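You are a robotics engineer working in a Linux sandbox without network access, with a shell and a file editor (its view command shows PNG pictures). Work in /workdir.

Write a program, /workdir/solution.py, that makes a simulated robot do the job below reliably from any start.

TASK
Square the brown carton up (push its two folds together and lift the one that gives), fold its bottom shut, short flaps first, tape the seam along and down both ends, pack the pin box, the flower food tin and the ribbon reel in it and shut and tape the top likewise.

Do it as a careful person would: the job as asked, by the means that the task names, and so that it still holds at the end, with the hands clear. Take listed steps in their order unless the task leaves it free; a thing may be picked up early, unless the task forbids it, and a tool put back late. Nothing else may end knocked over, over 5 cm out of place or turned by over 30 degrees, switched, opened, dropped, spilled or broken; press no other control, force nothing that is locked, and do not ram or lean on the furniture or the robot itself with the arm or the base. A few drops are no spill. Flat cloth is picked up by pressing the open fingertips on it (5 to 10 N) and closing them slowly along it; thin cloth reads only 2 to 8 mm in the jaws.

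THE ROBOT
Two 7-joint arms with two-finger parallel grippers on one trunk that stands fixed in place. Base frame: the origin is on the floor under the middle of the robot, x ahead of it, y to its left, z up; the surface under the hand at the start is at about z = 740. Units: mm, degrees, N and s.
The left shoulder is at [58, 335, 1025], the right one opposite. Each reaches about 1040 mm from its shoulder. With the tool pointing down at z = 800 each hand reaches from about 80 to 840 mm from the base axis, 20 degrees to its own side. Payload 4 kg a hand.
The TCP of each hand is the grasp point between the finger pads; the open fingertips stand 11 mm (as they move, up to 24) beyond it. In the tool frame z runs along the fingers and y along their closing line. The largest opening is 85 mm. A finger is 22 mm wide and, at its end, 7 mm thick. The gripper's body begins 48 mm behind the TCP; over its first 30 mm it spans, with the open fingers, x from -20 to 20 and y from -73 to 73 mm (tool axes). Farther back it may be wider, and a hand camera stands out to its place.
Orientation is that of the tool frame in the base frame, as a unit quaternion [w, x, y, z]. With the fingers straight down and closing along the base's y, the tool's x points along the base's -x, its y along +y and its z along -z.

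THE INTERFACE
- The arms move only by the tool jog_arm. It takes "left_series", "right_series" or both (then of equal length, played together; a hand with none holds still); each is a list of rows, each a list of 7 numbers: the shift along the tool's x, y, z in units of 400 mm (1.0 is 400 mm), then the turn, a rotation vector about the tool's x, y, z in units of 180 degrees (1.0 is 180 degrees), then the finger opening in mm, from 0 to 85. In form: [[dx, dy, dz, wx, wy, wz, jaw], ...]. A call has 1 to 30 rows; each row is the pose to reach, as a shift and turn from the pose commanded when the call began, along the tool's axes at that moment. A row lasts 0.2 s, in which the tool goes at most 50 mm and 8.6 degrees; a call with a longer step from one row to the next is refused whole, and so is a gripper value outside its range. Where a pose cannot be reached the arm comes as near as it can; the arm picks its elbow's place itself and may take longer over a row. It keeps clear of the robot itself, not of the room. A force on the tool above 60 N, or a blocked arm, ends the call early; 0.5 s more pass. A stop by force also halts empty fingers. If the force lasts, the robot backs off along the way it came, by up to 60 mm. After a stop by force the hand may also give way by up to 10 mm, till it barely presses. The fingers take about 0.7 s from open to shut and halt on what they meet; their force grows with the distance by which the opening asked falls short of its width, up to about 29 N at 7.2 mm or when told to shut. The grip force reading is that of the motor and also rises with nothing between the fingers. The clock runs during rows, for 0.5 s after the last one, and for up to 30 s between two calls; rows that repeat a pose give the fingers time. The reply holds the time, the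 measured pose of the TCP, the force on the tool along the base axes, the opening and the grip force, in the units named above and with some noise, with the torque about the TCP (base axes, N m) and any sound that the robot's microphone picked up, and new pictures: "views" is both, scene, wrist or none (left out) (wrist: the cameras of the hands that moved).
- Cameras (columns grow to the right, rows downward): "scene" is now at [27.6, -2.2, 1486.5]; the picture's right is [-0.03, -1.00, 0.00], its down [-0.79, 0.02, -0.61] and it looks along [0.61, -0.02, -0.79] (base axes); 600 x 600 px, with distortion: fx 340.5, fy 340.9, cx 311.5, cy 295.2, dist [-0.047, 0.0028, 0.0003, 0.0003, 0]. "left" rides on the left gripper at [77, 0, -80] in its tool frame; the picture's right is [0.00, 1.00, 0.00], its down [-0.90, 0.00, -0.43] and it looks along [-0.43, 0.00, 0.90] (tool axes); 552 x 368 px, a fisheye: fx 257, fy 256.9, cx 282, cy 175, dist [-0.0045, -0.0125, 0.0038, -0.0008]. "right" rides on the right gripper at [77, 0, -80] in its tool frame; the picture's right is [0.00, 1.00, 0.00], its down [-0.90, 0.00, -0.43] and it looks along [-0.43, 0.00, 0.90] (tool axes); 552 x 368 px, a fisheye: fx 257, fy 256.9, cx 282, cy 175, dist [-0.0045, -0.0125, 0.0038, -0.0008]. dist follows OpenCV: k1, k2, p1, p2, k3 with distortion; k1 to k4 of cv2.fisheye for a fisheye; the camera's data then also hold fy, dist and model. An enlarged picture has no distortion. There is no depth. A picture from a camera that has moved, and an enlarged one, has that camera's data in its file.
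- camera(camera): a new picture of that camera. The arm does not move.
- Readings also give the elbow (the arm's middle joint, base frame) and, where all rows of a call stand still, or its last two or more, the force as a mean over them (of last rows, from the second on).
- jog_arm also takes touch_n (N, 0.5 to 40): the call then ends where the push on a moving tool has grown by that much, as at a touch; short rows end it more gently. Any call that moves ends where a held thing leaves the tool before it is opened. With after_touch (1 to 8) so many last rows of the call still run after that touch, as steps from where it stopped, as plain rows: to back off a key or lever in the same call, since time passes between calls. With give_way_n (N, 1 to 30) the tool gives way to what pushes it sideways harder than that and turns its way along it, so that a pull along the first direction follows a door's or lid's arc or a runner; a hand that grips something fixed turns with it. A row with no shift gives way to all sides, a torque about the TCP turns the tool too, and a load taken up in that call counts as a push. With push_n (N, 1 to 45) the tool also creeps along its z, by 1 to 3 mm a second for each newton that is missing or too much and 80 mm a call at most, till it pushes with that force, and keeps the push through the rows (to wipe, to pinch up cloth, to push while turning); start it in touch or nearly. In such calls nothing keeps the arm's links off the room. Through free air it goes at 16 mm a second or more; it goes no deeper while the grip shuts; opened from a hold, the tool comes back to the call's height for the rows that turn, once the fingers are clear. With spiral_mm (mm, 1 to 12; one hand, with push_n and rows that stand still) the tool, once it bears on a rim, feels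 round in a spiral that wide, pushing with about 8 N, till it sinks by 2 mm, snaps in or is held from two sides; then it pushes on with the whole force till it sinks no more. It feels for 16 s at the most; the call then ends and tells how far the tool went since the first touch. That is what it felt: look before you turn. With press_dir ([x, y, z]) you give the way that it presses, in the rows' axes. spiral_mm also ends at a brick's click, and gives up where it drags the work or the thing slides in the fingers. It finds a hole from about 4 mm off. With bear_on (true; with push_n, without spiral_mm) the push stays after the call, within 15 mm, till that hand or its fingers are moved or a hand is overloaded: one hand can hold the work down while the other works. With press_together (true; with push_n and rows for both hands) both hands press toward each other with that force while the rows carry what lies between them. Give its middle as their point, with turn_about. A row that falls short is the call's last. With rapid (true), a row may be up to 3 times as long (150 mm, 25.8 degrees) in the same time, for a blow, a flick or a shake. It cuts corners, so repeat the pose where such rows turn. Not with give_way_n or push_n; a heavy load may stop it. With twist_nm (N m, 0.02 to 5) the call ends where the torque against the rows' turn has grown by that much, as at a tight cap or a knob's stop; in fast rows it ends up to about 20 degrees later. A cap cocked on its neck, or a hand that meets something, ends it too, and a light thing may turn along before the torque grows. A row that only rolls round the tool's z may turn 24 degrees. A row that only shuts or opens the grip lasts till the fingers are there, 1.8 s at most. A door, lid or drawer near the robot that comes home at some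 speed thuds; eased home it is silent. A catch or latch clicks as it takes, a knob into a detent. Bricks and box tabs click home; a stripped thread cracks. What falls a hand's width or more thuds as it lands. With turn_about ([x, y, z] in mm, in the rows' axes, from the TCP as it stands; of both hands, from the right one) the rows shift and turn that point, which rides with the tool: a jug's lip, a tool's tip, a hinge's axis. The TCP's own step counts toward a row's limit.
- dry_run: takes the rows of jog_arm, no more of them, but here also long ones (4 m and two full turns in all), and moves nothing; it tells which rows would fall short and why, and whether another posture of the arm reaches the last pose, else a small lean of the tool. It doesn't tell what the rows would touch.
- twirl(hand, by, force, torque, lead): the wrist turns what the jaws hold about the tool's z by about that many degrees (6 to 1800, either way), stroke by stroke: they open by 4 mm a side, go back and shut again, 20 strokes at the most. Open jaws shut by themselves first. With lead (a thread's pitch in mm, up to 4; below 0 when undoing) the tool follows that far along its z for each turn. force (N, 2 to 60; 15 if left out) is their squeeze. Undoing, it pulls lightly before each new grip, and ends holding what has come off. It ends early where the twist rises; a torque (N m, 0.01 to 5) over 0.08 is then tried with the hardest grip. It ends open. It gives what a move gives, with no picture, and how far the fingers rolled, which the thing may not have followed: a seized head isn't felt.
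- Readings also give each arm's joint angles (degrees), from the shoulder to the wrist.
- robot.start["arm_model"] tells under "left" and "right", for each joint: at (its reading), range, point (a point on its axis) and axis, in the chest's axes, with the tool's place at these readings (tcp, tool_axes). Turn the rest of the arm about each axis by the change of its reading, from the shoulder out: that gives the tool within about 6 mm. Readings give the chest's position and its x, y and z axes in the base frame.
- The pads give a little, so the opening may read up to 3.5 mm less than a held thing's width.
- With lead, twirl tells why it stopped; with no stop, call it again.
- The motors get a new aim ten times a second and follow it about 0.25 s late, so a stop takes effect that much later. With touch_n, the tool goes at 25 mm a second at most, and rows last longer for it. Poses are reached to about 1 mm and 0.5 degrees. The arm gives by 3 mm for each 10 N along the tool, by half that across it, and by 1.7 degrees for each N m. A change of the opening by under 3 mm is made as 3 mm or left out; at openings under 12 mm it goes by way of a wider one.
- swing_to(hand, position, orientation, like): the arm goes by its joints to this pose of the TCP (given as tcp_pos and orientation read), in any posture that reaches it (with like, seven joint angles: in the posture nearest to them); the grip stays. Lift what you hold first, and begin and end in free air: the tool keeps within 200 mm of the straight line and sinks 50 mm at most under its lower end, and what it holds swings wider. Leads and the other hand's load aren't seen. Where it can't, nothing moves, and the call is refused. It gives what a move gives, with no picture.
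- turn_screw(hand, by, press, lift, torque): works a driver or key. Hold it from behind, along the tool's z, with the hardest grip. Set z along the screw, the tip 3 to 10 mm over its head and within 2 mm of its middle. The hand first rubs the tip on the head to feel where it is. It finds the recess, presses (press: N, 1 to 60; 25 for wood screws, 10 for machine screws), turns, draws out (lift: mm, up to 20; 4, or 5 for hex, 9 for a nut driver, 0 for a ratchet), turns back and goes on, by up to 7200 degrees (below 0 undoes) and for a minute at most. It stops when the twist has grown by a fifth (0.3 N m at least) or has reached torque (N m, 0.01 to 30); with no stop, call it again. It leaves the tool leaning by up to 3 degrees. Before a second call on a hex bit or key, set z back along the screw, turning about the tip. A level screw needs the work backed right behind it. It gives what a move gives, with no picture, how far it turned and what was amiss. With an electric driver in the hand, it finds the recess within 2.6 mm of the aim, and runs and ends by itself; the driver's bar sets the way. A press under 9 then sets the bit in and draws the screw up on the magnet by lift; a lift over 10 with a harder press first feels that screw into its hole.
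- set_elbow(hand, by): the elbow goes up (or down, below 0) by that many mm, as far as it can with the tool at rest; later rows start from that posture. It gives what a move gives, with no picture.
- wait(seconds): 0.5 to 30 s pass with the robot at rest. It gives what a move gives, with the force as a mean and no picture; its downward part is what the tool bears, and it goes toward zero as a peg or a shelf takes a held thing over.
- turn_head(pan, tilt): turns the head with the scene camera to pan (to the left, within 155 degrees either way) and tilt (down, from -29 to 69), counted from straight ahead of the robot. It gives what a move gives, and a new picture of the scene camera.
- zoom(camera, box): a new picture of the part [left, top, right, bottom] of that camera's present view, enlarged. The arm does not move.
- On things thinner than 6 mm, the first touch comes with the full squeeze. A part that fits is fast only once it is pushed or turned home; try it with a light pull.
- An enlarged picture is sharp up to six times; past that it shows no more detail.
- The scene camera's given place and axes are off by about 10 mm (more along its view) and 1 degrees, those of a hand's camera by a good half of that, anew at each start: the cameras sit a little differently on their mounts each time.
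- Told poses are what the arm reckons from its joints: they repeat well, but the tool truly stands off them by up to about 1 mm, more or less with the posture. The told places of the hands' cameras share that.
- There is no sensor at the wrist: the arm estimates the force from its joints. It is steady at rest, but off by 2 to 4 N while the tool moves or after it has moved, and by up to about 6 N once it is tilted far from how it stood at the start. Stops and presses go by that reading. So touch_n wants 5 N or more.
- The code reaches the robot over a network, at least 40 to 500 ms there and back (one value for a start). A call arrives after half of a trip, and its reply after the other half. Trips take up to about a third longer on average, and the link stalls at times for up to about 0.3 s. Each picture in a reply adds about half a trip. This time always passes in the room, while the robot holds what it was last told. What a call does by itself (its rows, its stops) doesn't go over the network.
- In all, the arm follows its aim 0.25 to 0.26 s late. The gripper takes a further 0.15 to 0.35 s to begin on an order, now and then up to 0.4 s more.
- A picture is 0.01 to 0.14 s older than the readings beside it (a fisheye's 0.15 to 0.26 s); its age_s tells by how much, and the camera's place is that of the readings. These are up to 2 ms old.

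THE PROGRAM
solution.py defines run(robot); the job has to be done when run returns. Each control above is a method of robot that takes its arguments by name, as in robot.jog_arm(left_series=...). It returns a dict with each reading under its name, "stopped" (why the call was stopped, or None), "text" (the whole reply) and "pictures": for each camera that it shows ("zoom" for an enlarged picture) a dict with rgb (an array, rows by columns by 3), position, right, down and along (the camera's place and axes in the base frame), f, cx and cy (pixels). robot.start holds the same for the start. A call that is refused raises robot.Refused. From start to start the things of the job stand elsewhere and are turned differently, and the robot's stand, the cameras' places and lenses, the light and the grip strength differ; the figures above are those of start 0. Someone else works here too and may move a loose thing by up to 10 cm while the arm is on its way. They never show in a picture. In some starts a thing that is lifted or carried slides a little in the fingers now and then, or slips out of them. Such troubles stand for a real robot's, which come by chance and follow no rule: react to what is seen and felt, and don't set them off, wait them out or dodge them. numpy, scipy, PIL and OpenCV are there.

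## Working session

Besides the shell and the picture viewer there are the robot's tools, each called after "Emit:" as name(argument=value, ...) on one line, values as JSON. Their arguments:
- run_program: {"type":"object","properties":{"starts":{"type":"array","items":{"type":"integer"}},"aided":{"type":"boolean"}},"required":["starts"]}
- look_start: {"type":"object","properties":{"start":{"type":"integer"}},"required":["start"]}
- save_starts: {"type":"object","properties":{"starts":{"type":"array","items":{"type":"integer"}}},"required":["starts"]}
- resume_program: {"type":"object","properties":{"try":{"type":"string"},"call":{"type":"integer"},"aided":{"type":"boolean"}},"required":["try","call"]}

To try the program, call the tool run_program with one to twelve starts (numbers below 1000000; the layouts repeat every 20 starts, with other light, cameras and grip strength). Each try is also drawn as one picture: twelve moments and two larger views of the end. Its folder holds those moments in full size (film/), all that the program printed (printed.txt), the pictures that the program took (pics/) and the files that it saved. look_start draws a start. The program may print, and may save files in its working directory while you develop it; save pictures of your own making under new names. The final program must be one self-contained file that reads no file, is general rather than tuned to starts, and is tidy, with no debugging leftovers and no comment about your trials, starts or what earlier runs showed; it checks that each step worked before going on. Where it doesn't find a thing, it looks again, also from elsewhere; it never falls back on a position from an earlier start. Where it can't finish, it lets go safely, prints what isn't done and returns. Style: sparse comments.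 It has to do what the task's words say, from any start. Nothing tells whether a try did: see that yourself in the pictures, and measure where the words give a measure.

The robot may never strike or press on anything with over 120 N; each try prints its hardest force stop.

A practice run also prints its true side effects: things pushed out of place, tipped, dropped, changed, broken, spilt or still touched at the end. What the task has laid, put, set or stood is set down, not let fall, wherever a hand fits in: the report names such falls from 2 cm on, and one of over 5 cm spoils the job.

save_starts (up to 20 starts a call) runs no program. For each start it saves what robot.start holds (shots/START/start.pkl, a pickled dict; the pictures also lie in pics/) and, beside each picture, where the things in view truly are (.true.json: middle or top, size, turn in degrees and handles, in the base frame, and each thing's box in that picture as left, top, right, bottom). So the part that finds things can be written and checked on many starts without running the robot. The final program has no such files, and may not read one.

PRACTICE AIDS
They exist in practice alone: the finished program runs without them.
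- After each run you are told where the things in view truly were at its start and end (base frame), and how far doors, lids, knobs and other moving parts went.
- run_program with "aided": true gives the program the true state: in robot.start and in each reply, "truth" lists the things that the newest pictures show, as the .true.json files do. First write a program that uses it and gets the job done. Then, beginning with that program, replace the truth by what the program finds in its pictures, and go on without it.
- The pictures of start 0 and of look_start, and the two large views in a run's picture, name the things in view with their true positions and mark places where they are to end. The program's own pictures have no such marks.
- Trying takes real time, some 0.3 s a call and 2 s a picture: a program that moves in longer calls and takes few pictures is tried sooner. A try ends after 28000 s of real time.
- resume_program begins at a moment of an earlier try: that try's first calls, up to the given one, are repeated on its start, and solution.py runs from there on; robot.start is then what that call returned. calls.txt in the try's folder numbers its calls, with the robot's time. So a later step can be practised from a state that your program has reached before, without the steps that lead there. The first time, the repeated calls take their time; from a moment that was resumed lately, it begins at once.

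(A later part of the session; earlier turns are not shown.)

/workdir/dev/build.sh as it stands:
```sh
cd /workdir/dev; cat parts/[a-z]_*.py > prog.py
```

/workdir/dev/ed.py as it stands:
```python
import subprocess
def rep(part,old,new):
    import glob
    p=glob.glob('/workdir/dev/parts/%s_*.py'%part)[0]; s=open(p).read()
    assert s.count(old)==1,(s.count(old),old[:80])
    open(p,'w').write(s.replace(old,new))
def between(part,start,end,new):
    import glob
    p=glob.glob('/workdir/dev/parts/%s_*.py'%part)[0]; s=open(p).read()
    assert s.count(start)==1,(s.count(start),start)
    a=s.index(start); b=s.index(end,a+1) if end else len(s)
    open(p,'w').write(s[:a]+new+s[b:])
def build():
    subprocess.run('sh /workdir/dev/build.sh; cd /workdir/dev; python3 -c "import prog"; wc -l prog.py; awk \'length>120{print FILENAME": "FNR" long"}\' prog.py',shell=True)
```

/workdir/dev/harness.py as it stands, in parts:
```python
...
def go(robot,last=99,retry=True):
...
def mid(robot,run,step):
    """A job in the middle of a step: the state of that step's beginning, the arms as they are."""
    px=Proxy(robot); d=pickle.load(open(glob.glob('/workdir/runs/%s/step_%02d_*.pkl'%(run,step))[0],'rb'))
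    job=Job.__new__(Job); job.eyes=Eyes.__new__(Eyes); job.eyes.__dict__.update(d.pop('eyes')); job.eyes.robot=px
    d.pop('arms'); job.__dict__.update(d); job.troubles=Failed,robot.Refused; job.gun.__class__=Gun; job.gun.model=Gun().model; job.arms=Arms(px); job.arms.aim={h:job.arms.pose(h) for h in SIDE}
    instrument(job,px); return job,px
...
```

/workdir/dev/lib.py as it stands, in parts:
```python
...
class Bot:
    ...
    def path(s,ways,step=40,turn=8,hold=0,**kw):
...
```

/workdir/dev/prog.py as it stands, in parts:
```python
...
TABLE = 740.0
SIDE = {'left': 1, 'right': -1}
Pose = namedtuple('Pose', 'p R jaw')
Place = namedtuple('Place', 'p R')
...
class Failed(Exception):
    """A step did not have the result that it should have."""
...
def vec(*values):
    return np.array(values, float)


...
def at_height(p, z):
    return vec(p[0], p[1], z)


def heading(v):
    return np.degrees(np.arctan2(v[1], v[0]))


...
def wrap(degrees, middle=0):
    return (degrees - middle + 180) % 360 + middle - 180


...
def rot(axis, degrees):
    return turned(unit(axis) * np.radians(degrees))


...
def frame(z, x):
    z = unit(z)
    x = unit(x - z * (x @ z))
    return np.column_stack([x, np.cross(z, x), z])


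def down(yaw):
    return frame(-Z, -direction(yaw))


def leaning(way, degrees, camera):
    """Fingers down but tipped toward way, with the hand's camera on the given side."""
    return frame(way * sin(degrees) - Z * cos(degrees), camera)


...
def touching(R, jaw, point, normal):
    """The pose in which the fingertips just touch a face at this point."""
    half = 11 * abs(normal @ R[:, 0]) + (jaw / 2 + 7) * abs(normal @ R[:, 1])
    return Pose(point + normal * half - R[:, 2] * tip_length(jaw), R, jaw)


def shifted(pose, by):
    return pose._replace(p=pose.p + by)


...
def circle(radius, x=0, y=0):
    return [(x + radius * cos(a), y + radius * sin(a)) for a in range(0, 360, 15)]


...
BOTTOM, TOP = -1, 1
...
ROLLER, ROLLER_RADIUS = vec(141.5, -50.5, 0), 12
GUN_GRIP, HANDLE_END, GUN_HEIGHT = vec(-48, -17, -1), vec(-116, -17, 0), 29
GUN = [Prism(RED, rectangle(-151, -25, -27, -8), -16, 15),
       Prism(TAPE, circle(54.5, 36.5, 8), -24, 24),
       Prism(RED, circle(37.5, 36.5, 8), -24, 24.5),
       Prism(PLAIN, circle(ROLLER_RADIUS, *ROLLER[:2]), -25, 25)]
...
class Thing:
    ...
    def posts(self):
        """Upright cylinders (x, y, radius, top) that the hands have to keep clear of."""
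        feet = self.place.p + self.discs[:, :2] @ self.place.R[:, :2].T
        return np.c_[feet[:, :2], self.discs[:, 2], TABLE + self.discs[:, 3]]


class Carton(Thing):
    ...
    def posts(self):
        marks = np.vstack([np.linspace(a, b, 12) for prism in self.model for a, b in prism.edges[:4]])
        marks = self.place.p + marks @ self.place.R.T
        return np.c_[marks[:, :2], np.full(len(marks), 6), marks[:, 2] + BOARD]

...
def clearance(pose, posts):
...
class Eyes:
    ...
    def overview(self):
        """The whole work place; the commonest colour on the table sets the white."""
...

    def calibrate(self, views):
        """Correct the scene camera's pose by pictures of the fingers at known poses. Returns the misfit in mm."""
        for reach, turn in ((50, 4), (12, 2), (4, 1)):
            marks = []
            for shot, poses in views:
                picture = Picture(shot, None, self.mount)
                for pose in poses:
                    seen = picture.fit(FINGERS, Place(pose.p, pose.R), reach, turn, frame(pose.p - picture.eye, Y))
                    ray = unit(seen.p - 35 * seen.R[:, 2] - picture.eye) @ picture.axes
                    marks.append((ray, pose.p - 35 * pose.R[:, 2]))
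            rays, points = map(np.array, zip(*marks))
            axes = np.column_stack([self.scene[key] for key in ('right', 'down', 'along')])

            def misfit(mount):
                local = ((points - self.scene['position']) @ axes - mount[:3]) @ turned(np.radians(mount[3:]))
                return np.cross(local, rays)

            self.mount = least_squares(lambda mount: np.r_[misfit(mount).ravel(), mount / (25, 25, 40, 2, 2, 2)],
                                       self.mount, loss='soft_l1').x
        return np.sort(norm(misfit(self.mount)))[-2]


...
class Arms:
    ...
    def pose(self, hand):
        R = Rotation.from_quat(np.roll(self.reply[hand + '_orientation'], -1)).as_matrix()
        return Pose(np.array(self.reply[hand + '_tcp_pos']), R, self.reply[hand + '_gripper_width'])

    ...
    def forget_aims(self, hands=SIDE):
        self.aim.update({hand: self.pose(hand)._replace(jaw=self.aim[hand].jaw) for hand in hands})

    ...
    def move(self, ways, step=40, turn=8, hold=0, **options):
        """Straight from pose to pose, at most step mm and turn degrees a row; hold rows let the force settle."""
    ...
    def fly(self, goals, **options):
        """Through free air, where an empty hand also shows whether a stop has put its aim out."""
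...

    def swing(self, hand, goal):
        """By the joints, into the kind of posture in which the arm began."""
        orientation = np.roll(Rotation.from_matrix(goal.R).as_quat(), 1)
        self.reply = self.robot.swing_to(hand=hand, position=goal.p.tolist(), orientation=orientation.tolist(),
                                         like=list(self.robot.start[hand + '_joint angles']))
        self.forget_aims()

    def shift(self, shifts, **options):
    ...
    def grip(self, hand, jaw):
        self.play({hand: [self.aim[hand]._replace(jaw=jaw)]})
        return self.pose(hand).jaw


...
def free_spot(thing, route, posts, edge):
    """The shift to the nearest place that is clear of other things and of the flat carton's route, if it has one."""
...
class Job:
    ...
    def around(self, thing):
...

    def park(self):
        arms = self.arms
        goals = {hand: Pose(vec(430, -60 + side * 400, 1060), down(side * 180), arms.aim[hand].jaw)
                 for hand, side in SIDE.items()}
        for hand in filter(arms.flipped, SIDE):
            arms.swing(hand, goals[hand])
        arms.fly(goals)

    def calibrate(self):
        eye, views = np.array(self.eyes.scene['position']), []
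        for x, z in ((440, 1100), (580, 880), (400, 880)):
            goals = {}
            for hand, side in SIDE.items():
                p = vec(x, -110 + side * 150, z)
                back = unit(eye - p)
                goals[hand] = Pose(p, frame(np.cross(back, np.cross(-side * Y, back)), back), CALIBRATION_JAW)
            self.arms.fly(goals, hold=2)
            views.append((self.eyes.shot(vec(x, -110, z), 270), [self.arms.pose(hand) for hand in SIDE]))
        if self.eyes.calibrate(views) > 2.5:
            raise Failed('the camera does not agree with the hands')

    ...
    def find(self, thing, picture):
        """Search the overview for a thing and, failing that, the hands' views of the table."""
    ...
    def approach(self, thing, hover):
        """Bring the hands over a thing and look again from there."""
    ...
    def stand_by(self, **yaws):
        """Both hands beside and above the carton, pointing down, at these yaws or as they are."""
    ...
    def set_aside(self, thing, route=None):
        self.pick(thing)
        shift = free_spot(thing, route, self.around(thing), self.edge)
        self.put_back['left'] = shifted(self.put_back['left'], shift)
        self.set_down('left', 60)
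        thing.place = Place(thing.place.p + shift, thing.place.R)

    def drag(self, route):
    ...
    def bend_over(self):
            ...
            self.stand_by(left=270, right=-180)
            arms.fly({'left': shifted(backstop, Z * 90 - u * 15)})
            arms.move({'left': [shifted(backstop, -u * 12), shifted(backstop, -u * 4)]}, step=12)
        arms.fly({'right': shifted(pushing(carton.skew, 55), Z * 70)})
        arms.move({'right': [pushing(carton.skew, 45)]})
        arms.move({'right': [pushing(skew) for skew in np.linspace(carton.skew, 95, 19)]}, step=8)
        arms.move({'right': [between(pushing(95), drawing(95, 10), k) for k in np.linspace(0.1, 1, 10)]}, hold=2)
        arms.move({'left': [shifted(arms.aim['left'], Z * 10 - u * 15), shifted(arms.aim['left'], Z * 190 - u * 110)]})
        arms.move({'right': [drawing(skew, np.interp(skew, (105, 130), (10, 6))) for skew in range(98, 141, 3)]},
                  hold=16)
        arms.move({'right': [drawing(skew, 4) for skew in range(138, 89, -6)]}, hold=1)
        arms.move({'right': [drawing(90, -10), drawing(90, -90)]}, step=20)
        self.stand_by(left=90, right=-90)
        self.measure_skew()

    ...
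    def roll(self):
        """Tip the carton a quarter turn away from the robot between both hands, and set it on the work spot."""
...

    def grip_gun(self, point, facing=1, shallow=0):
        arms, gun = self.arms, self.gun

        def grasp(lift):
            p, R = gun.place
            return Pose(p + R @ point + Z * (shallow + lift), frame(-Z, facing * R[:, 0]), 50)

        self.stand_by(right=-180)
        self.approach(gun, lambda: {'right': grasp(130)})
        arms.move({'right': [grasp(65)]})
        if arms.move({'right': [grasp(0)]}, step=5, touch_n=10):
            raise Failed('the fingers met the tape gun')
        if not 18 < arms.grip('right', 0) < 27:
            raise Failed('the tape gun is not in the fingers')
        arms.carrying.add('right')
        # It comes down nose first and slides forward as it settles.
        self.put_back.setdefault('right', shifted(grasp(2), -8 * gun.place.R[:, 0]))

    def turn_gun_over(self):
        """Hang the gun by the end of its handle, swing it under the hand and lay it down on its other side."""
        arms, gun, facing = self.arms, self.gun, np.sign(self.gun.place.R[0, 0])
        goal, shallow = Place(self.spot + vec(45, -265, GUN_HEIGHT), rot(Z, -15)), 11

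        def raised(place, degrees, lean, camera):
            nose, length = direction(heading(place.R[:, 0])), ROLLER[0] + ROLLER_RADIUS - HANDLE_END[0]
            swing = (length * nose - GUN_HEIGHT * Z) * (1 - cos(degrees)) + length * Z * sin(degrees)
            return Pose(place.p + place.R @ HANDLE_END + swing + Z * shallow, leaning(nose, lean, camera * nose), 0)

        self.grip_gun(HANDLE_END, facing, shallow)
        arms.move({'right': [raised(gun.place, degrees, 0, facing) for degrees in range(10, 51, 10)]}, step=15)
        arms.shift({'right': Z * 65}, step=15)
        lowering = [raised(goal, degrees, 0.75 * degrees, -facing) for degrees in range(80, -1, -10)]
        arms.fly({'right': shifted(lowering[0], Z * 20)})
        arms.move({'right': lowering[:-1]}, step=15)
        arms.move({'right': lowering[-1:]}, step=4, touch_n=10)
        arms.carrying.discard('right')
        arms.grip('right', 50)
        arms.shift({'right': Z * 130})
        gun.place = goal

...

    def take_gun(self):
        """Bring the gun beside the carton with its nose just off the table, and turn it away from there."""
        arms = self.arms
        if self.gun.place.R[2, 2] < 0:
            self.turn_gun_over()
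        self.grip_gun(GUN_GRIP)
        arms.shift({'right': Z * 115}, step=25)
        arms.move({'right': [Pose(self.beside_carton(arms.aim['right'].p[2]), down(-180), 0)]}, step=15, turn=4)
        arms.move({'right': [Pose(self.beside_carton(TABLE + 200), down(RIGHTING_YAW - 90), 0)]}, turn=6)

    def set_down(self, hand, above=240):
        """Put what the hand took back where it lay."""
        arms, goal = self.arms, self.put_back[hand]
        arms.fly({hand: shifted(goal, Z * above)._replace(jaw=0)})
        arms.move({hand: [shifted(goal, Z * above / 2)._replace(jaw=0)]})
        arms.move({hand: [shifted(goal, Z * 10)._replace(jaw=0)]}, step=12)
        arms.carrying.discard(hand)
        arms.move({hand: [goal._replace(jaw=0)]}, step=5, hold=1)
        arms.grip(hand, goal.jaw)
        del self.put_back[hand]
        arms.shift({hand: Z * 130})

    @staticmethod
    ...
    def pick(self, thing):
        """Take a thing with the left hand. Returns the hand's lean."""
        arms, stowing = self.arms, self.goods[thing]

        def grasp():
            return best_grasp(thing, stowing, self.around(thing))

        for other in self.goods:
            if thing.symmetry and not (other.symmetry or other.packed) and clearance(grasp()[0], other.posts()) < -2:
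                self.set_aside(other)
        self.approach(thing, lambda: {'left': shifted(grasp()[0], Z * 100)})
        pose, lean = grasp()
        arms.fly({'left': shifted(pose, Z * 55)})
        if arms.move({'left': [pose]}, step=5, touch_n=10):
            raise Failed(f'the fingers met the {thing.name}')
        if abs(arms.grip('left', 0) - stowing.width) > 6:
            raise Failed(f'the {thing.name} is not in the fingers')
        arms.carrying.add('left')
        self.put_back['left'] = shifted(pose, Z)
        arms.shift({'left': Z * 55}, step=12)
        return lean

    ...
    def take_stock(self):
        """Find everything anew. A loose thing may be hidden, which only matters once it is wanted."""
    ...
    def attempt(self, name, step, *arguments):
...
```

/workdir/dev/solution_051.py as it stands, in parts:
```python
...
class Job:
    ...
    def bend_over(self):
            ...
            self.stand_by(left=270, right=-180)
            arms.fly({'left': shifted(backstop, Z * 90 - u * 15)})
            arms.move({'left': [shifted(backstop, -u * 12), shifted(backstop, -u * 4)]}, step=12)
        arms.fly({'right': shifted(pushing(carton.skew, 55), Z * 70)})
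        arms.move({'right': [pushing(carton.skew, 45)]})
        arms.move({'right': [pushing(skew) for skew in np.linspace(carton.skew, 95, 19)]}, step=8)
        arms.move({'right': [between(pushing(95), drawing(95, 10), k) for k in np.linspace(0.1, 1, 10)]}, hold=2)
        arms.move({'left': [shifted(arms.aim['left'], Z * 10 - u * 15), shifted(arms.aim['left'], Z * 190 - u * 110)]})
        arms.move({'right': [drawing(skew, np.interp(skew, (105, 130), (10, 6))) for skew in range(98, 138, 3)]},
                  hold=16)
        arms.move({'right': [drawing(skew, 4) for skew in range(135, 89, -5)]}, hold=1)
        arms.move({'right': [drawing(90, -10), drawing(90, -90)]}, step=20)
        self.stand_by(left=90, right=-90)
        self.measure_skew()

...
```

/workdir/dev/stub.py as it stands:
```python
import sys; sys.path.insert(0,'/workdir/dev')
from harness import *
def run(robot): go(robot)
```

```bash
cd /workdir/dev; python3 - <<'EOF'
from ed import *
rep('d','''    def swing(self, hand, goal):
        """By the joints, into the kind of posture in which the arm began."""
        orientation = np.roll(Rotation.from_matrix(goal.R).as_quat(), 1)
        self.reply = self.robot.swing_to(hand=hand, position=goal.p.tolist(), orientation=orientation.tolist(),
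                                         like=list(self.robot.start[hand + '_joint angles']))
        self.forget_aims()
''','''    def swing(self, goals):
        """By the joints, into a posture with the elbow out and the wrist in the middle of its range."""
        for hand, goal in goals.items():
            orientation = np.roll(Rotation.from_matrix(goal.R).as_quat(), 1)
            self.reply = self.robot.swing_to(hand=hand, position=goal.p.tolist(), orientation=orientation.tolist(),
                                             like=[-40, 14, -35, 92, 8, 78, 5])
        self.forget_aims()
''')
between('f','    def park(self):','    def calibrate','''    def park(self, anew=False):
        arms = self.arms
        goals = {hand: Pose(vec(430, -60 + side * 400, 1060), down(side * 180), arms.aim[hand].jaw)
                 for hand, side in SIDE.items()}
        if not anew and not any(map(arms.flipped, SIDE)):
            with suppress(OutOfReach):
                return arms.fly(goals)
        arms.swing(goals)

''')
rep('f','''        eye, views = np.array(self.eyes.scene['position']), []
''','''        eye, views = np.array(self.eyes.scene['position']), []
        self.park(anew=True)
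''')
rep('f','range(98, 141, 3)]},\n                  hold=16)','range(98, 138, 3)]},\n                  hold=16)')
rep('f','range(138, 89, -6)','range(132, 89, -6)')
rep('f','''        shift = free_spot(thing, route, self.around(thing), self.edge)
        self.put_back['left'] = shifted(self.put_back['left'], shift)
        self.set_down('left', 60)
        thing.place = Place(thing.place.p + shift, thing.place.R)
''','''        self.set_down('left', 60, free_spot(thing, route, self.around(thing), self.edge))
''')
rep('f',"self.put_back['left'] = shifted(pose, Z)","self.put_back['left'] = thing, thing.place, shifted(pose, Z)")
between('f','    def set_down(','        arms.fly({hand: shifted(goal, Z * above)','''    def set_down(self, hand, above=240, shift=0):
        """Put what the hand took back where it lay, or aside from there."""
        arms, (thing, place, grasp) = self.arms, self.put_back[hand]
        goal = shifted(grasp, shift)
''')
rep('f','''        del self.put_back[hand]
''','''        del self.put_back[hand]
        thing.place = Place(place.p + shift, place.R)
''')
between('f','    def grip_gun(','    def turn_gun_over','''    def gun_grasp(self, point, facing=1, lift=0):
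        p, R = self.gun.place
        return Pose(p + R @ point + Z * lift, frame(-Z, facing * R[:, 0]), 50)

    def note_gun_home(self):
        # It comes down nose first and slides forward as it settles.
        self.put_back.setdefault('right', (self.gun, self.gun.place, self.gun_grasp(GUN_GRIP - 8 * X, lift=2)))

    def drag_gun(self):
        """Draw the gun away from the carton under two fingertips, and turn its nose away from the robot."""
        arms, gun = self.arms, self.gun

        def hand(lift, shift=0, by=0):
            hub = at_height(gun.place.p + gun.place.R @ HUB, TABLE + 54 + lift)
            return touching(rot(Z, by) @ leaning(Y, 12, -Y), 80, hub + shift, Z)

        self.stand_by(right=-270)
        self.approach(gun, lambda: {'right': hand(110)})
        arms.move({'right': [hand(25)]})
        if not arms.move({'right': [hand(-12)]}, step=4, touch_n=8):
            raise Failed('the tape gun is not under the fingers')
        self.note_gun_home()
        lift = arms.pose('right').p[2] - hand(0).p[2] - 4
        shift = at_height(self.spot + vec(80, -275, 0) - hand(0).p, 0)
        yaw = wrap(heading(gun.place.R[:, 0]), -90)
        by = np.clip(yaw, -30, 30) - yaw
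        turning = [hand(lift, shift, by * share) for share in np.linspace(0, 1, 9)]
        arms.move({'right': [hand(lift), hand(lift, Y * shift[1]), *turning]}, step=14, turn=5, hold=1)
        arms.shift({'right': Z * 130})
        R = rot(Z, by) @ gun.place.R
        gun.place = Place(gun.place.p + shift + (gun.place.R - R) @ HUB, R)

    def grip_gun(self, point, facing=1, shallow=0):
        arms, gun = self.arms, self.gun

        def grasp(lift):
            return self.gun_grasp(point, facing, shallow + lift)

        self.stand_by(right=-180)
        self.approach(gun, lambda: {'right': grasp(130)})
        arms.move({'right': [grasp(65)]})
        if arms.move({'right': [grasp(0)]}, step=5, touch_n=10):
            raise Failed('the fingers met the tape gun')
        if not 18 < arms.grip('right', 0) < 27:
            raise Failed('the tape gun is not in the fingers')
        arms.carrying.add('right')
        self.note_gun_home()

''')
rep('b','GUN_GRIP, HANDLE_END, GUN_HEIGHT = vec(-48, -17, -1), vec(-116, -17, 0), 29','GUN_GRIP, HANDLE_END, HUB, GUN_HEIGHT = vec(-48, -17, -1), vec(-116, -17, 0), vec(36.5, 8, 0), 29')
rep('b','circle(54.5, 36.5, 8)','circle(54.5, *HUB[:2])')
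rep('b','circle(37.5, 36.5, 8)','circle(37.5, *HUB[:2])')
build()
EOF
cd /workdir; grep -n " 7[45][0-9]\.[0-9]" runs/062_start41/calls.txt | head -20; tail -3 runs/062_start41/calls.txt
```

```text
1655 prog.py
319:319 742.9 s jog_arm
320:320 747.3 s jog_arm
321:321 749.0 s jog_arm
322:322 749.9 s jog_arm
323:323 750.8 s jog_arm
324:324 752.8 s jog_arm
325:325 753.9 s jog_arm
326:326 757.6 s jog_arm
327:327 757.8 s zoom
328:328 758.1 s zoom
366 868.2 s jog_arm
367 874.3 s jog_arm
368 875.6 s jog_arm
```

```bash
cd /workdir; cat > solution.py <<'EOF'
import sys; sys.path.insert(0,'/workdir/dev')
from harness import *
def run(robot):
    job,px=mid(robot,'062_start41',13)
    job.put_back={'right':(job.gun,job.gun.place,job.gun_grasp(GUN_GRIP-8*X,lift=2))}
    job.take_stock()
    print('clear',clearance(job.gun_grasp(GUN_GRIP),job.carton.posts()))
    job.drag_gun()
    print('expected',job.gun.place.p,heading(job.gun.place.R[:,0]))
    job.park(anew=True)
    job.take_stock()
    print('clear',clearance(job.gun_grasp(GUN_GRIP),job.carton.posts()))
    print(open('moves.txt').read())
EOF
```

```text
(no output)
```

Emit:
resume_program(try="062_start41", call=326, aided=true)

```text
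start 41: the program ran to its end; ended at 813 s after 16 calls; force stops 0; side effects: none; picture: runs/063_start41/film.png
truly, at the start (base frame, mm): brown carton middle [632.0, -116.0, 742.0], turned -107.0 degrees; pin box middle [611.0, 165.0, 754.0], turned 25.0 degrees; brown carton inside top [589.0, -103.0, 813.0], turned -107.0 degrees; flower food tin middle [639.0, 52.0, 760.0], turned -78.0 degrees; ribbon reel middle [517.0, 134.0, 755.0], turned 102.0 degrees; brown carton back bottom flap middle [509.0, -225.0, 751.0], turned to 0.0 degrees (shut 90.0, open 0.0); brown carton back wall middle [591.0, -250.0, 751.0], turned to 178.0 degrees (shut 90.0, open 0.0); brown carton front bottom flap middle [549.0, -91.0, 742.0], turned to 0.0 degrees (shut 90.0, open 0.0); brown carton back top flap middle [674.0, -275.0, 751.0], turned to 0.0 degrees (shut 90.0, open 0.0); brown carton left bottom flap middle [562.0, -64.0, 748.0], turned to 0.0 degrees (shut 90.0, open 0.0); red tape gun middle [583.0, -467.0, 769.0], turned 24.0 degrees; brown carton left wall middle [641.0, -87.0, 748.0], turned to 2.0 degrees (shut 90.0, open 0.0); brown carton front top flap middle [715.0, -141.0, 742.0], turned to 0.0 degrees (shut 90.0, open 0.0); brown carton left top flap middle [719.0, -111.0, 748.0], turned to 0.0 degrees (shut 90.0, open 0.0); carton leaflet middle [890.0, -253.0, 873.0], turned -96.0 degrees
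truly, at the end (base frame, mm): brown carton middle [531.0, -191.0, 792.0], turned -166.0 degrees; pin box middle [455.0, -136.0, 761.0], turned 13.0 degrees; brown carton inside top [514.0, -121.0, 748.0], turned -166.0 degrees; flower food tin middle [522.0, -124.0, 765.0], turned -66.0 degrees; ribbon reel middle [579.0, -110.0, 762.0], turned 114.0 degrees; red tape gun middle [598.0, -369.0, 769.0], turned -80.0 degrees; brown carton front top flap middle [525.0, -166.0, 868.0], turned to 45.3 degrees (shut 90.0, open 0.0); brown carton right top flap middle [446.0, -136.0, 839.0], turned to 90.4 degrees (shut 90.0, open 0.0); orange napkin middle [474.0, -713.0, 760.0], its own corners [[501.0, -738.0, 745.0], [548.0, -779.0, 751.0], [410.0, -736.0, 753.0], [407.0, -645.0, 744.0]], 16% lying open; square dish middle [482.0, -710.0, 755.0], turned -90.0 degrees; taped posy middle [569.0, 626.0, 795.0], turned 90.0 degrees; brown carton right wall middle [412.0, -146.0, 792.0], turned to 87.2 degrees (shut 90.0, open 0.0); brown carton back top flap middle [497.0, -77.0, 868.0], turned to 44.7 degrees (shut 90.0, open 0.0); short dinner candle middle [637.0, 625.0, 810.0], turned 90.0 degrees; brown carton left top flap middle [576.0, -108.0, 839.0], turned to 89.7 degrees (shut 90.0, open 0.0); brown carton front bottom flap middle [523.0, -156.0, 742.0], turned to 90.0 degrees (shut 90.0, open 0.0)
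truly, parts that move: brown carton back bottom flap turns from 90 (shut) to 0 (open) degrees: 0 at the start, 0 to 90.4 on the way, 90 at the end; brown carton back wall turns from 90 (shut) to 0 (open) degrees: 178 at the start, 45 to 178 on the way, 92.8 at the end; brown carton front bottom flap turns from 90 (shut) to 0 (open) degrees: 0 at the start, -0.2 to 90.3 on the way, 90 at the end; brown carton back top flap turns from 90 (shut) to 0 (open) degrees: 0 at the start, -1 to 89.1 on the way, 44.7 at the end; brown carton left bottom flap turns from 90 (shut) to 0 (open) degrees: 0 at the start, 0 to 152.3 on the way, 89.7 at the end; brown carton left wall turns from 90 (shut) to 0 (open) degrees: 2 at the start, 2 to 135 on the way, 87.2 at the end; brown carton front top flap turns from 90 (shut) to 0 (open) degrees: 0 at the start, -0.2 to 89.9 on the way, 45.3 at the end; brown carton left top flap turns from 90 (shut) to 0 (open) degrees: 0 at the start, 0 to 149.3 on the way, 89.7 at the end
  [758] z02 1.28 carton [ 514.  -121.   792.8] yaw -166.3 skew 87 ERR [0.3 0.4 0.8] [ 0.  -0.  -0.2] folds 90/?/?/? 45/90/44/89 
  [758] z03 1.04 tape gun [ 557.8 -259.6  769. ] yaw -157.3 ERR [ 0.8 -0.6  0. ] 0.7 
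clear -17.0
  [777] z04 1.03 tape gun [ 557.8 -259.6  769. ] yaw -157.3 ERR [ 0.8 -0.6  0. ] 0.7 
   ![782] ['drag_gun:1264'] stopped in row 10 (right hand): the force on the tool changed by as much as was asked; the commanded pose now lies on the row's line, as far along as the tool got
expected [ 554.4 -396.   769. ] -29.999999999999996
   swing left [-31.4, 11.7, -36.2, 93.3, 6.9, 77.5, -5.5] 
   swing right [-46.6, 14.6, -34.8, 89.9, 8.4, 78.1, 11.0] 
  [801] z06 1.36 carton [ 514.  -121.   792.8] yaw -166.3 skew 87 ERR [0.3 0.4 0.8] [ 0.  -0.  -0.2] folds 90/?/?/? 45/90/44/89 
  [801] z07 1.16 tape gun [ 598.8 -370.1  769. ] yaw -80.0 ERR [ 0.8 -1.1  0. ] -0.0 
clear 78.79805117061203
[775.8] stand_by:910>fly:634 | l12 [510 147 959] F[-0.4 -1.5 -0.2] M[24 -3 22] w0.0 q[-11 41 -60 84 36 75 -52] | r12 [511 -392 960] F[2.4 -0.2 -0.8] M[10 22 -24] w0.0 q[-23 26 -22 91 11 65 -92]
[777.2] approach:898>fly:634 | r3 [528 -283 919] F[1.4 0.4 -1.4] M[9 6 -24] w80.0 q[-19 32 -26 93 2 58 -94]
[779.4] drag_gun:1263 | r3 [528 -283 834] F[2.9 1.4 -1.2] M[-5 5 -21] w80.0 q[-18 40 -24 99 5 45 -95]
[782.1] drag_gun:1264 | r10 [529 -283 809] F[-0.4 1.9 -0.2] M[-14 -14 -28] w80.0 q[-17 42 -23 100 5 41 -95] !! stopped in row 10 (right hand): the force on the tool changed by as much as was asked; the commanded pose now lies on the row's line, as far along as the tool got
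[788.8] drag_gun:1272 | r30 [592 -409 808] F[0.2 -0.2 7.3] M[1 38 -39] w80.8 q[-27 57 -32 70 22 70 -40]
[793.3] drag_gun:1272 | r19 [592 -407 808] F[1.1 -0.2 7.4] M[-2 2 -41] w80.8 q[-24 58 -43 73 44 74 13]
[795.0] drag_gun:1273 | r4 [591 -406 934] F[2.5 1.1 -1.5] M[-2 17 -20] w80.0 q[-24 50 -46 64 38 89 19]
```

```bash
cd /workdir/dev; python3 - <<'EOF'
from ed import *
rep('f',"lift = arms.pose('right').p[2] - hand(0).p[2] - 4","lift = arms.pose('right').p[2] - hand(0).p[2] - 7")
between('f','    def take_gun(self):','        arms.shift({\'right\': Z * 115}','''    def take_gun(self):
        """Bring the gun beside the carton with its nose just off the table, and turn it away from there."""
        arms, gun = self.arms, self.gun
        for _ in range(3):
            cramped = min(clearance(self.gun_grasp(point), self.carton.posts()) for point in (GUN_GRIP, HANDLE_END)) < 0
            if cramped or gun.place.R[2, 2] > 0 and not -125 < heading(gun.place.R[:, 0]) < 55:
                self.drag_gun()
        if gun.place.R[2, 2] < 0:
            self.turn_gun_over()
        self.grip_gun(GUN_GRIP)
''')
rep('f','''        gun.place = Place(gun.place.p + shift + (gun.place.R - R) @ HUB, R)
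''','''        gun.place = Place(gun.place.p + shift + (gun.place.R - R) @ HUB, R)
        self.park()
        self.find(gun, self.eyes.overview())
''')
build()
EOF
cd /workdir; cat > solution.py <<'EOF'
import sys; sys.path.insert(0,'/workdir/dev')
from harness import *
def run(robot):
    job,px=mid(robot,'062_start41',13)
    job.put_back={'right':(job.gun,job.gun.place,job.gun_grasp(GUN_GRIP-8*X,lift=2))}
    job.take_stock()
    print(job.attempt('tape',job.tape,TOP))
    job.park()
    print(''.join(l for l in open('moves.txt') if 'drag_gun' in l))
EOF
```

```text
1661 prog.py
```

Emit:
resume_program(try="062_start41", call=326, aided=true)

```text
start 41: the program ran to its end; ended at 960 s after 75 calls; force stops 0; side effects: none; picture: runs/064_start41/film.png
truly, at the start (base frame, mm): brown carton middle [632.0, -116.0, 742.0], turned -107.0 degrees; pin box middle [611.0, 165.0, 754.0], turned 25.0 degrees; brown carton inside top [589.0, -103.0, 813.0], turned -107.0 degrees; flower food tin middle [639.0, 52.0, 760.0], turned -78.0 degrees; ribbon reel middle [517.0, 134.0, 755.0], turned 102.0 degrees; brown carton back bottom flap middle [509.0, -225.0, 751.0], turned to 0.0 degrees (shut 90.0, open 0.0); brown carton back wall middle [591.0, -250.0, 751.0], turned to 178.0 degrees (shut 90.0, open 0.0); brown carton front bottom flap middle [549.0, -91.0, 742.0], turned to 0.0 degrees (shut 90.0, open 0.0); brown carton back top flap middle [674.0, -275.0, 751.0], turned to 0.0 degrees (shut 90.0, open 0.0); brown carton left bottom flap middle [562.0, -64.0, 748.0], turned to 0.0 degrees (shut 90.0, open 0.0); red tape gun middle [583.0, -467.0, 769.0], turned 24.0 degrees; brown carton left wall middle [641.0, -87.0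, 748.0], turned to 2.0 degrees (shut 90.0, open 0.0); brown carton front top flap middle [715.0, -141.0, 742.0], turned to 0.0 degrees (shut 90.0, open 0.0); brown carton left top flap middle [719.0, -111.0, 748.0], turned to 0.0 degrees (shut 90.0, open 0.0); carton leaflet middle [890.0, -253.0, 873.0], turned -96.0 degrees
truly, at the end (base frame, mm): brown carton middle [534.0, -191.0, 792.0], turned -166.0 degrees; red tape gun middle [571.0, -474.0, 769.0], turned 25.0 degrees; brown carton front top flap middle [526.0, -156.0, 843.0], turned to 90.2 degrees (shut 90.0, open 0.0); brown carton right top flap middle [449.0, -136.0, 839.0], turned to 90.3 degrees (shut 90.0, open 0.0); orange napkin middle [474.0, -713.0, 760.0], its own corners [[501.0, -738.0, 745.0], [548.0, -779.0, 751.0], [410.0, -736.0, 753.0], [407.0, -645.0, 744.0]], 16% lying open; square dish middle [482.0, -710.0, 755.0], turned -90.0 degrees; taped posy middle [569.0, 626.0, 795.0], turned 90.0 degrees; brown carton right wall middle [415.0, -146.0, 792.0], turned to 87.2 degrees (shut 90.0, open 0.0); short dinner candle middle [637.0, 625.0, 810.0], turned 90.0 degrees; brown carton back top flap middle [502.0, -88.0, 843.0], turned to 90.4 degrees (shut 90.0, open 0.0); brown carton left top flap middle [579.0, -108.0, 839.0], turned to 90.3 degrees (shut 90.0, open 0.0)
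truly, parts that move: brown carton back bottom flap turns from 90 (shut) to 0 (open) degrees: 0 at the start, 0 to 0 on the way, 0 at the end; brown carton back wall turns from 90 (shut) to 0 (open) degrees: 178 at the start, 92.7 to 178 on the way, 92.8 at the end; brown carton front bottom flap turns from 90 (shut) to 0 (open) degrees: 0 at the start, 0 to 90 on the way, 90 at the end; brown carton back top flap turns from 90 (shut) to 0 (open) degrees: 0 at the start, 0 to 90.4 on the way, 90.4 at the end; brown carton left bottom flap turns from 90 (shut) to 0 (open) degrees: 0 at the start, 0 to 89.7 on the way, 89.7 at the end; brown carton left wall turns from 90 (shut) to 0 (open) degrees: 2 at the start, 2 to 87.3 on the way, 87.2 at the end; brown carton front top flap turns from 90 (shut) to 0 (open) degrees: 0 at the start, 0 to 90.3 on the way, 90.2 at the end; brown carton left top flap turns from 90 (shut) to 0 (open) degrees: 0 at the start, 0 to 90.3 on the way, 90.3 at the end
4 1.04 tape gun [ 557.8 -259.6  769. ] yaw -157.3 ERR [ 0.8 -0.6  0. ] 0.7 
   ![780] ['drag_gun:1264'] stopped in row 10 (right hand): the force on the tool changed by as much as was asked; the commanded pose now lies on the row's line, as far along as the tool got
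  [797] z06 1.12 tape gun [ 560.1 -393.3  769. ] yaw -36.7 ERR [1.1 0.7 0. ] 0.3 
  [810] z07 1.02 tape gun [ 560.  -393.3  769. ] yaw -36.4 ERR [1.  0.7 0. ] 0.6 
  [842] z08 1.36 carton [ 513.5 -121.   792.8] yaw -166.3 skew 87 ERR [-0.6  0.3  0.8] [ 0.  -0.  -0.2] true skew 87 folds 90/89/?/89 45/90/44/89 
  [847] z09 0.96 gun in hand [ 42.6 -17.   -9.3] -12.747515752889536 true [ 43.4 -16.5  -8.7] tau -12.8
   resync right [12.6  4.5  1. ] [13.4  0.9] ['tape', 'lay_tape', 'tape_near_end']
  [955] z10 1.21 carton [ 516.7 -120.8  792.8] yaw -166.6 skew 87 ERR [-1.   0.3  0.8] [ 0.  -0.   0.1] true skew 87 folds ?/89/?/89 90/90/90/90 
   folds [90, 90]
  [955] z10 1.21 carton [ 516.7 -120.8  792.8] yaw -166.6 skew 87 ERR [-1.   0.3  0.8] [ 0.  -0.   0.1] true skew 87 folds ?/89/?/89 90/90/90/90 
   tape (-95, 0) True [[4, -16, -55], [7, -13, -52]]
   tape (-30, 0) True [[4, -13, -43], [7, -11, -40]]
   tape (35, 0) True [[11, -2, -17], [12, 0, -15]]
   tape (103.5, -30) True [[13, 0, -13], [13, -1, -14]]
True
[777.4] take_gun:1326>drag_gun:1263 | r3 [528 -283 834] F[1.6 1.3 -1.9] M[6 20 -44] w80.0 q[-18 40 -25 99 5 44 -94]
[780.1] take_gun:1326>drag_gun:1264 | r10 [529 -283 809] F[1.3 2.7 2.2] M[-13 -17 -25] w80.0 q[-18 42 -24 100 5 41 -94] !! stopped in row 10 (right hand): the force on the tool changed by as much as was asked; the commanded pose now lies on the row's line, as far along as the tool got
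[786.9] take_gun:1326>drag_gun:1272 | r30 [593 -410 808] F[0.5 0.9 9.1] M[-27 0 -46] w81.2 q[-26 56 -32 70 22 70 -40]
[788.6] take_gun:1326>drag_gun:1272 | r19 [594 -410 809] F[2.8 -1.6 0. ] M[26 27 -11] w80.0 q[-26 58 -34 69 25 72 -33] !! stopped in row 3 (right hand): the held thing left the tool; the commanded pose is now the measured one
[792.9] take_gun:1326>drag_gun:1272 | r18 [595 -406 808] F[2.2 -0.4 8.9] M[20 -10 -32] w82.0 q[-24 58 -42 73 43 74 14]
[794.0] take_gun:1326>drag_gun:1273 | r4 [592 -405 868] F[-0.1 -0.1 0. ] M[24 0 -40] w80.0 q[-24 54 -44 70 41 81 16] !! stopped in row 3 (right hand): the held thing left the tool; the commanded pose is now the measured one
[795.2] take_gun:1326>drag_gun:1273 | r3 [592 -405 932] F[2.5 0.4 -2. ] M[29 27 -13] w80.0 q[-24 50 -45 64 38 89 20]
```

```bash
cd /workdir/dev; python3 - <<'EOF'
from ed import *
rep('f','range(98, 138, 3)]},\n                  hold=16)','range(98, 138, 3)]},\n                  hold=50)')
build()
EOF
cd /workdir; cat > solution.py <<'EOF'
import sys; sys.path.insert(0,'/workdir/dev')
from harness import *
def run(robot):
    job,px=go(robot,2)
    sys.stdout.write(''.join(open('log.txt').readlines()[-4:]))
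EOF
grep -h "true skew" runs/062_start*/log.txt | awk '{for(i=1;i<=NF;i++) if($i=="true") printf "%s ",$(i+2)}' | fold -w 200 | head -8
```

```text
1661 prog.py
2 2 36 88 88 88 88 88 88 88 87 87 88 88 88 88 88 88 88 88 88 88 88 88 88 88 88 88 88 88 88 88 88 88 88 88 2 2 35 88 88 89 89 88 88 88 87 87 87 87 87 87 87 87 87 87 87 87 87 87 87 87 87 87 87 87 87 87 
87 87 2 2 34 88 88 88 88 87 87 87 87 87 87 87 87 87 87 87 87 87 87 87 87 87 87 87 87 87 87 87 87 87 87 87 87 87 87 2 2 30 89 89 89 89 89 89 89 87 87 88 88 88 88 88 88 88 88 88 88 88 88 88 88 88 88 88 
88 88 88 88 88 88 88 88 2 2 34 88 88 89 89 88 88 88 87 87 87 87 87 87 87 87 87 87 87 87 87 87 87 87 87 87 87 87 87 87 87 87 87 87 87 87 
```

Emit:
run_program(starts=[46,78], aided=true)

```text
start 46: the program ran to its end; ended at 143 s after 52 calls; force stops 0; side effects: none; picture: runs/065_start46/film.png
truly, at the start (base frame, mm): brown carton middle [445.0, 37.0, 742.0], turned -86.0 degrees; pin box middle [654.0, 214.0, 754.0], turned 95.0 degrees; brown carton inside top [401.0, 34.0, 813.0], turned -86.0 degrees; flower food tin middle [455.0, 216.0, 760.0], turned -168.0 degrees; ribbon reel middle [576.0, 235.0, 755.0], turned -167.0 degrees; brown carton back bottom flap middle [367.0, -108.0, 751.0], turned to 0.0 degrees (shut 90.0, open 0.0); brown carton back wall middle [454.0, -102.0, 751.0], turned to 178.0 degrees (shut 90.0, open 0.0); brown carton front bottom flap middle [359.0, 32.0, 742.0], turned to 0.0 degrees (shut 90.0, open 0.0); brown carton left bottom flap middle [361.0, 62.0, 748.0], turned to 0.0 degrees (shut 90.0, open 0.0); brown carton left wall middle [443.0, 67.0, 748.0], turned to 2.0 degrees (shut 90.0, open 0.0); brown carton back top flap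 middle [540.0, -97.0, 751.0], turned to 0.0 degrees (shut 90.0, open 0.0); brown carton front top flap middle [531.0, 42.0, 742.0], turned to 0.0 degrees (shut 90.0, open 0.0); brown carton left top flap middle [525.0, 72.0, 748.0], turned to 0.0 degrees (shut 90.0, open 0.0); carton leaflet middle [832.0, 67.0, 873.0], turned -94.0 degrees; taped posy middle [519.0, 725.0, 795.0], turned 90.0 degrees; short dinner candle middle [587.0, 725.0, 810.0], turned 90.0 degrees
truly, at the end (base frame, mm): brown carton middle [472.0, -19.0, 742.0], turned -87.0 degrees; pin box middle [654.0, 214.0, 754.0], turned 95.0 degrees; brown carton inside top [428.0, -22.0, 813.0], turned -87.0 degrees; flower food tin middle [455.0, 216.0, 760.0], turned -168.0 degrees; ribbon reel middle [576.0, 235.0, 755.0], turned -167.0 degrees; brown carton left wall middle [467.0, 84.0, 814.0], turned to 90.8 degrees (shut 90.0, open 0.0); brown carton left top flap middle [549.0, 88.0, 814.0], turned to 0.0 degrees (shut 90.0, open 0.0); brown carton left bottom flap middle [384.0, 79.0, 814.0], turned to 0.0 degrees (shut 90.0, open 0.0); red tape gun middle [565.0, -381.0, 769.0], turned 0.0 degrees; brown carton back wall middle [472.0, -17.0, 885.0], turned to 89.2 degrees (shut 90.0, open 0.0); brown carton back top flap middle [558.0, -12.0, 885.0], turned to 0.0 degrees (shut 90.0, open 0.0); brown carton back bottom flap middle [386.0, -22.0, 885.0], turned to 0.0 degrees (shut 90.0, open 0.0); brown carton right wall middle [478.0, -120.0, 814.0], turned to 90.8 degrees (shut 90.0, open 0.0); brown carton right bottom flap middle [396.0, -124.0, 814.0], turned to 0.0 degrees (shut 90.0, open 0.0); brown carton right top flap middle [560.0, -115.0, 814.0], turned to -0.0 degrees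 (shut 90.0, open 0.0); brown carton front top flap middle [559.0, -14.0, 742.0], turned to 0.1 degrees (shut 90.0, open 0.0)
truly, parts that move: brown carton back bottom flap turns from 90 (shut) to 0 (open) degrees: 0 at the start, 0 to 0 on the way, 0 at the end; brown carton back wall turns from 90 (shut) to 0 (open) degrees: 178 at the start, 45 to 178 on the way, 89.2 at the end; brown carton front bottom flap turns from 90 (shut) to 0 (open) degrees: 0 at the start, 0 to 0.2 on the way, 0.2 at the end; brown carton left bottom flap turns from 90 (shut) to 0 (open) degrees: 0 at the start, 0 to 0 on the way, 0 at the end; brown carton left wall turns from 90 (shut) to 0 (open) degrees: 2 at the start, 2 to 135 on the way, 90.8 at the end; brown carton back top flap turns from 90 (shut) to 0 (open) degrees: 0 at the start, 0 to 0 on the way, 0 at the end; brown carton front top flap turns from 90 (shut) to 0 (open) degrees: 0 at the start, 0 to 0.1 on the way, 0.1 at the end; brown carton left top flap turns from 90 (shut) to 0 (open) degrees: 0 at the start, 0 to 0 on the way, 0 at the end
== end t=142.4 real=295
  [75] z13 1.46 carton [471.5 -12.3 813.5] yaw -86.4 skew 2 ERR [ 0.6  0.8 -0.2] [0.  0.  0.1] true skew 2 folds 0/?/0/0 0/?/0/0 
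  [98] z14 1.38 carton [471.8 -13.4 813.5] yaw -86.8 skew 35 ERR [-0.5 -0.   0.4] [ 0.   0.  -0.2] true skew 34 folds 0/0/0/0 0/?/0/0 
  [142] z15 1.21 carton [472.7 -21.7 813.5] yaw -87.2 skew 92 ERR [ 0.6 -1.3 -0.3] [ 0.   0.  -0.6] true skew 90 folds ?/0/0/0 0/0/0/0 
== end t=142.4 real=295

start 78: the program ran to its end; ended at 152 s after 53 calls; force stops 0; side effects: none; picture: runs/065_start78/film.png
truly, at the start (base frame, mm): pin box middle [608.0, 184.0, 754.0], turned 132.0 degrees; brown carton inside top [597.0, -17.0, 813.0], turned -114.0 degrees; flower food tin middle [789.0, 249.0, 760.0], turned -75.0 degrees; ribbon reel middle [436.0, 92.0, 755.0], turned -175.0 degrees; brown carton back bottom flap middle [502.0, -127.0, 751.0], turned to 0.0 degrees (shut 90.0, open 0.0); brown carton back wall middle [580.0, -163.0, 751.0], turned to 178.0 degrees (shut 90.0, open 0.0); brown carton back top flap middle [659.0, -199.0, 751.0], turned to 0.0 degrees (shut 90.0, open 0.0); brown carton front bottom flap middle [559.0, 0.0, 742.0], turned to 0.0 degrees (shut 90.0, open 0.0); brown carton left bottom flap middle [575.0, 26.0, 748.0], turned to 0.0 degrees (shut 90.0, open 0.0); brown carton left wall middle [650.0, -8.0, 748.0], turned to 2.0 degrees (shut 90.0, open 0.0); brown carton front top flap middle [717.0, -71.0, 742.0], turned to 0.0 degrees (shut 90.0, open 0.0); brown carton left top flap middle [725.0, -42.0, 748.0], turned to 0.0 degrees (shut 90.0, open 0.0); red tape gun middle [586.0, -401.0, 769.0], turned 1.0 degrees; carton leaflet middle [887.0, -76.0, 873.0], turned -96.0 degrees
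truly, at the end (base frame, mm): brown carton middle [593.0, -39.0, 742.0], turned -94.0 degrees; pin box middle [608.0, 184.0, 754.0], turned 132.0 degrees; brown carton inside top [548.0, -36.0, 813.0], turned -94.0 degrees; flower food tin middle [789.0, 249.0, 760.0], turned -75.0 degrees; ribbon reel middle [436.0, 92.0, 755.0], turned -175.0 degrees; brown carton left wall middle [599.0, 63.0, 814.0], turned to 90.4 degrees (shut 90.0, open 0.0); red tape gun middle [586.0, -374.0, 769.0], turned -4.0 degrees; brown carton left bottom flap middle [517.0, 69.0, 814.0], turned to 0.0 degrees (shut 90.0, open 0.0); brown carton left top flap middle [682.0, 58.0, 814.0], turned to 0.0 degrees (shut 90.0, open 0.0); brown carton back wall middle [593.0, -38.0, 885.0], turned to 89.6 degrees (shut 90.0, open 0.0); brown carton back bottom flap middle [506.0, -32.0, 885.0], turned to 0.0 degrees (shut 90.0, open 0.0); brown carton back top flap middle [679.0, -44.0, 885.0], turned to 0.0 degrees (shut 90.0, open 0.0); brown carton right wall middle [586.0, -140.0, 814.0], turned to 90.4 degrees (shut 90.0, open 0.0); brown carton right top flap middle [668.0, -146.0, 814.0], turned to -0.0 degrees (shut 90.0, open 0.0); brown carton right bottom flap middle [503.0, -134.0, 814.0], turned to -0.0 degrees (shut 90.0, open 0.0); brown carton front bottom flap middle [506.0, -33.0, 742.0], turned to 0.2 degrees (shut 90.0, open 0.0)
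truly, parts that move: brown carton back bottom flap turns from 90 (shut) to 0 (open) degrees: 0 at the start, 0 to 0 on the way, 0 at the end; brown carton back wall turns from 90 (shut) to 0 (open) degrees: 178 at the start, 45 to 178 on the way, 89.6 at the end; brown carton back top flap turns from 90 (shut) to 0 (open) degrees: 0 at the start, 0 to 0 on the way, 0 at the end; brown carton front bottom flap turns from 90 (shut) to 0 (open) degrees: 0 at the start, 0 to 0.2 on the way, 0.2 at the end; brown carton left bottom flap turns from 90 (shut) to 0 (open) degrees: 0 at the start, 0 to 0 on the way, 0 at the end; brown carton left wall turns from 90 (shut) to 0 (open) degrees: 2 at the start, 2 to 135 on the way, 90.4 at the end; brown carton front top flap turns from 90 (shut) to 0 (open) degrees: 0 at the start, 0 to 0.1 on the way, 0.1 at the end; brown carton left top flap turns from 90 (shut) to 0 (open) degrees: 0 at the start, 0 to 0 on the way, 0 at the end
== end t=152.0 real=301
  [82] z13 1.45 carton [592.1 -28.9 813.5] yaw -94.0 skew 2 ERR [ 0.1  0.1 -0.2] [0. 0. 0.] true skew 2 folds 0/0/0/0 0/?/0/0 
  [106] z14 1.35 carton [592.3 -31.4 813.5] yaw -94.2 skew 35 ERR [ 0.1 -1.1  0.1] [ 0.   0.  -0.2] true skew 34 folds 0/0/0/0 0/?/0/0 
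  [152] z15 1.09 carton [593.3 -35.4 813.5] yaw -93.6 skew 89 ERR [ 0.2  1.9 -0.3] [0.  0.  0.4] true skew 90 folds 0/0/0/0 ?/0/0/0 
== end t=152.0 real=301
```

```bash
cd /workdir; cp dev/stub.py solution.py; cp dev/prog.py dev/prog_066.py
```

```text
(no output)
```

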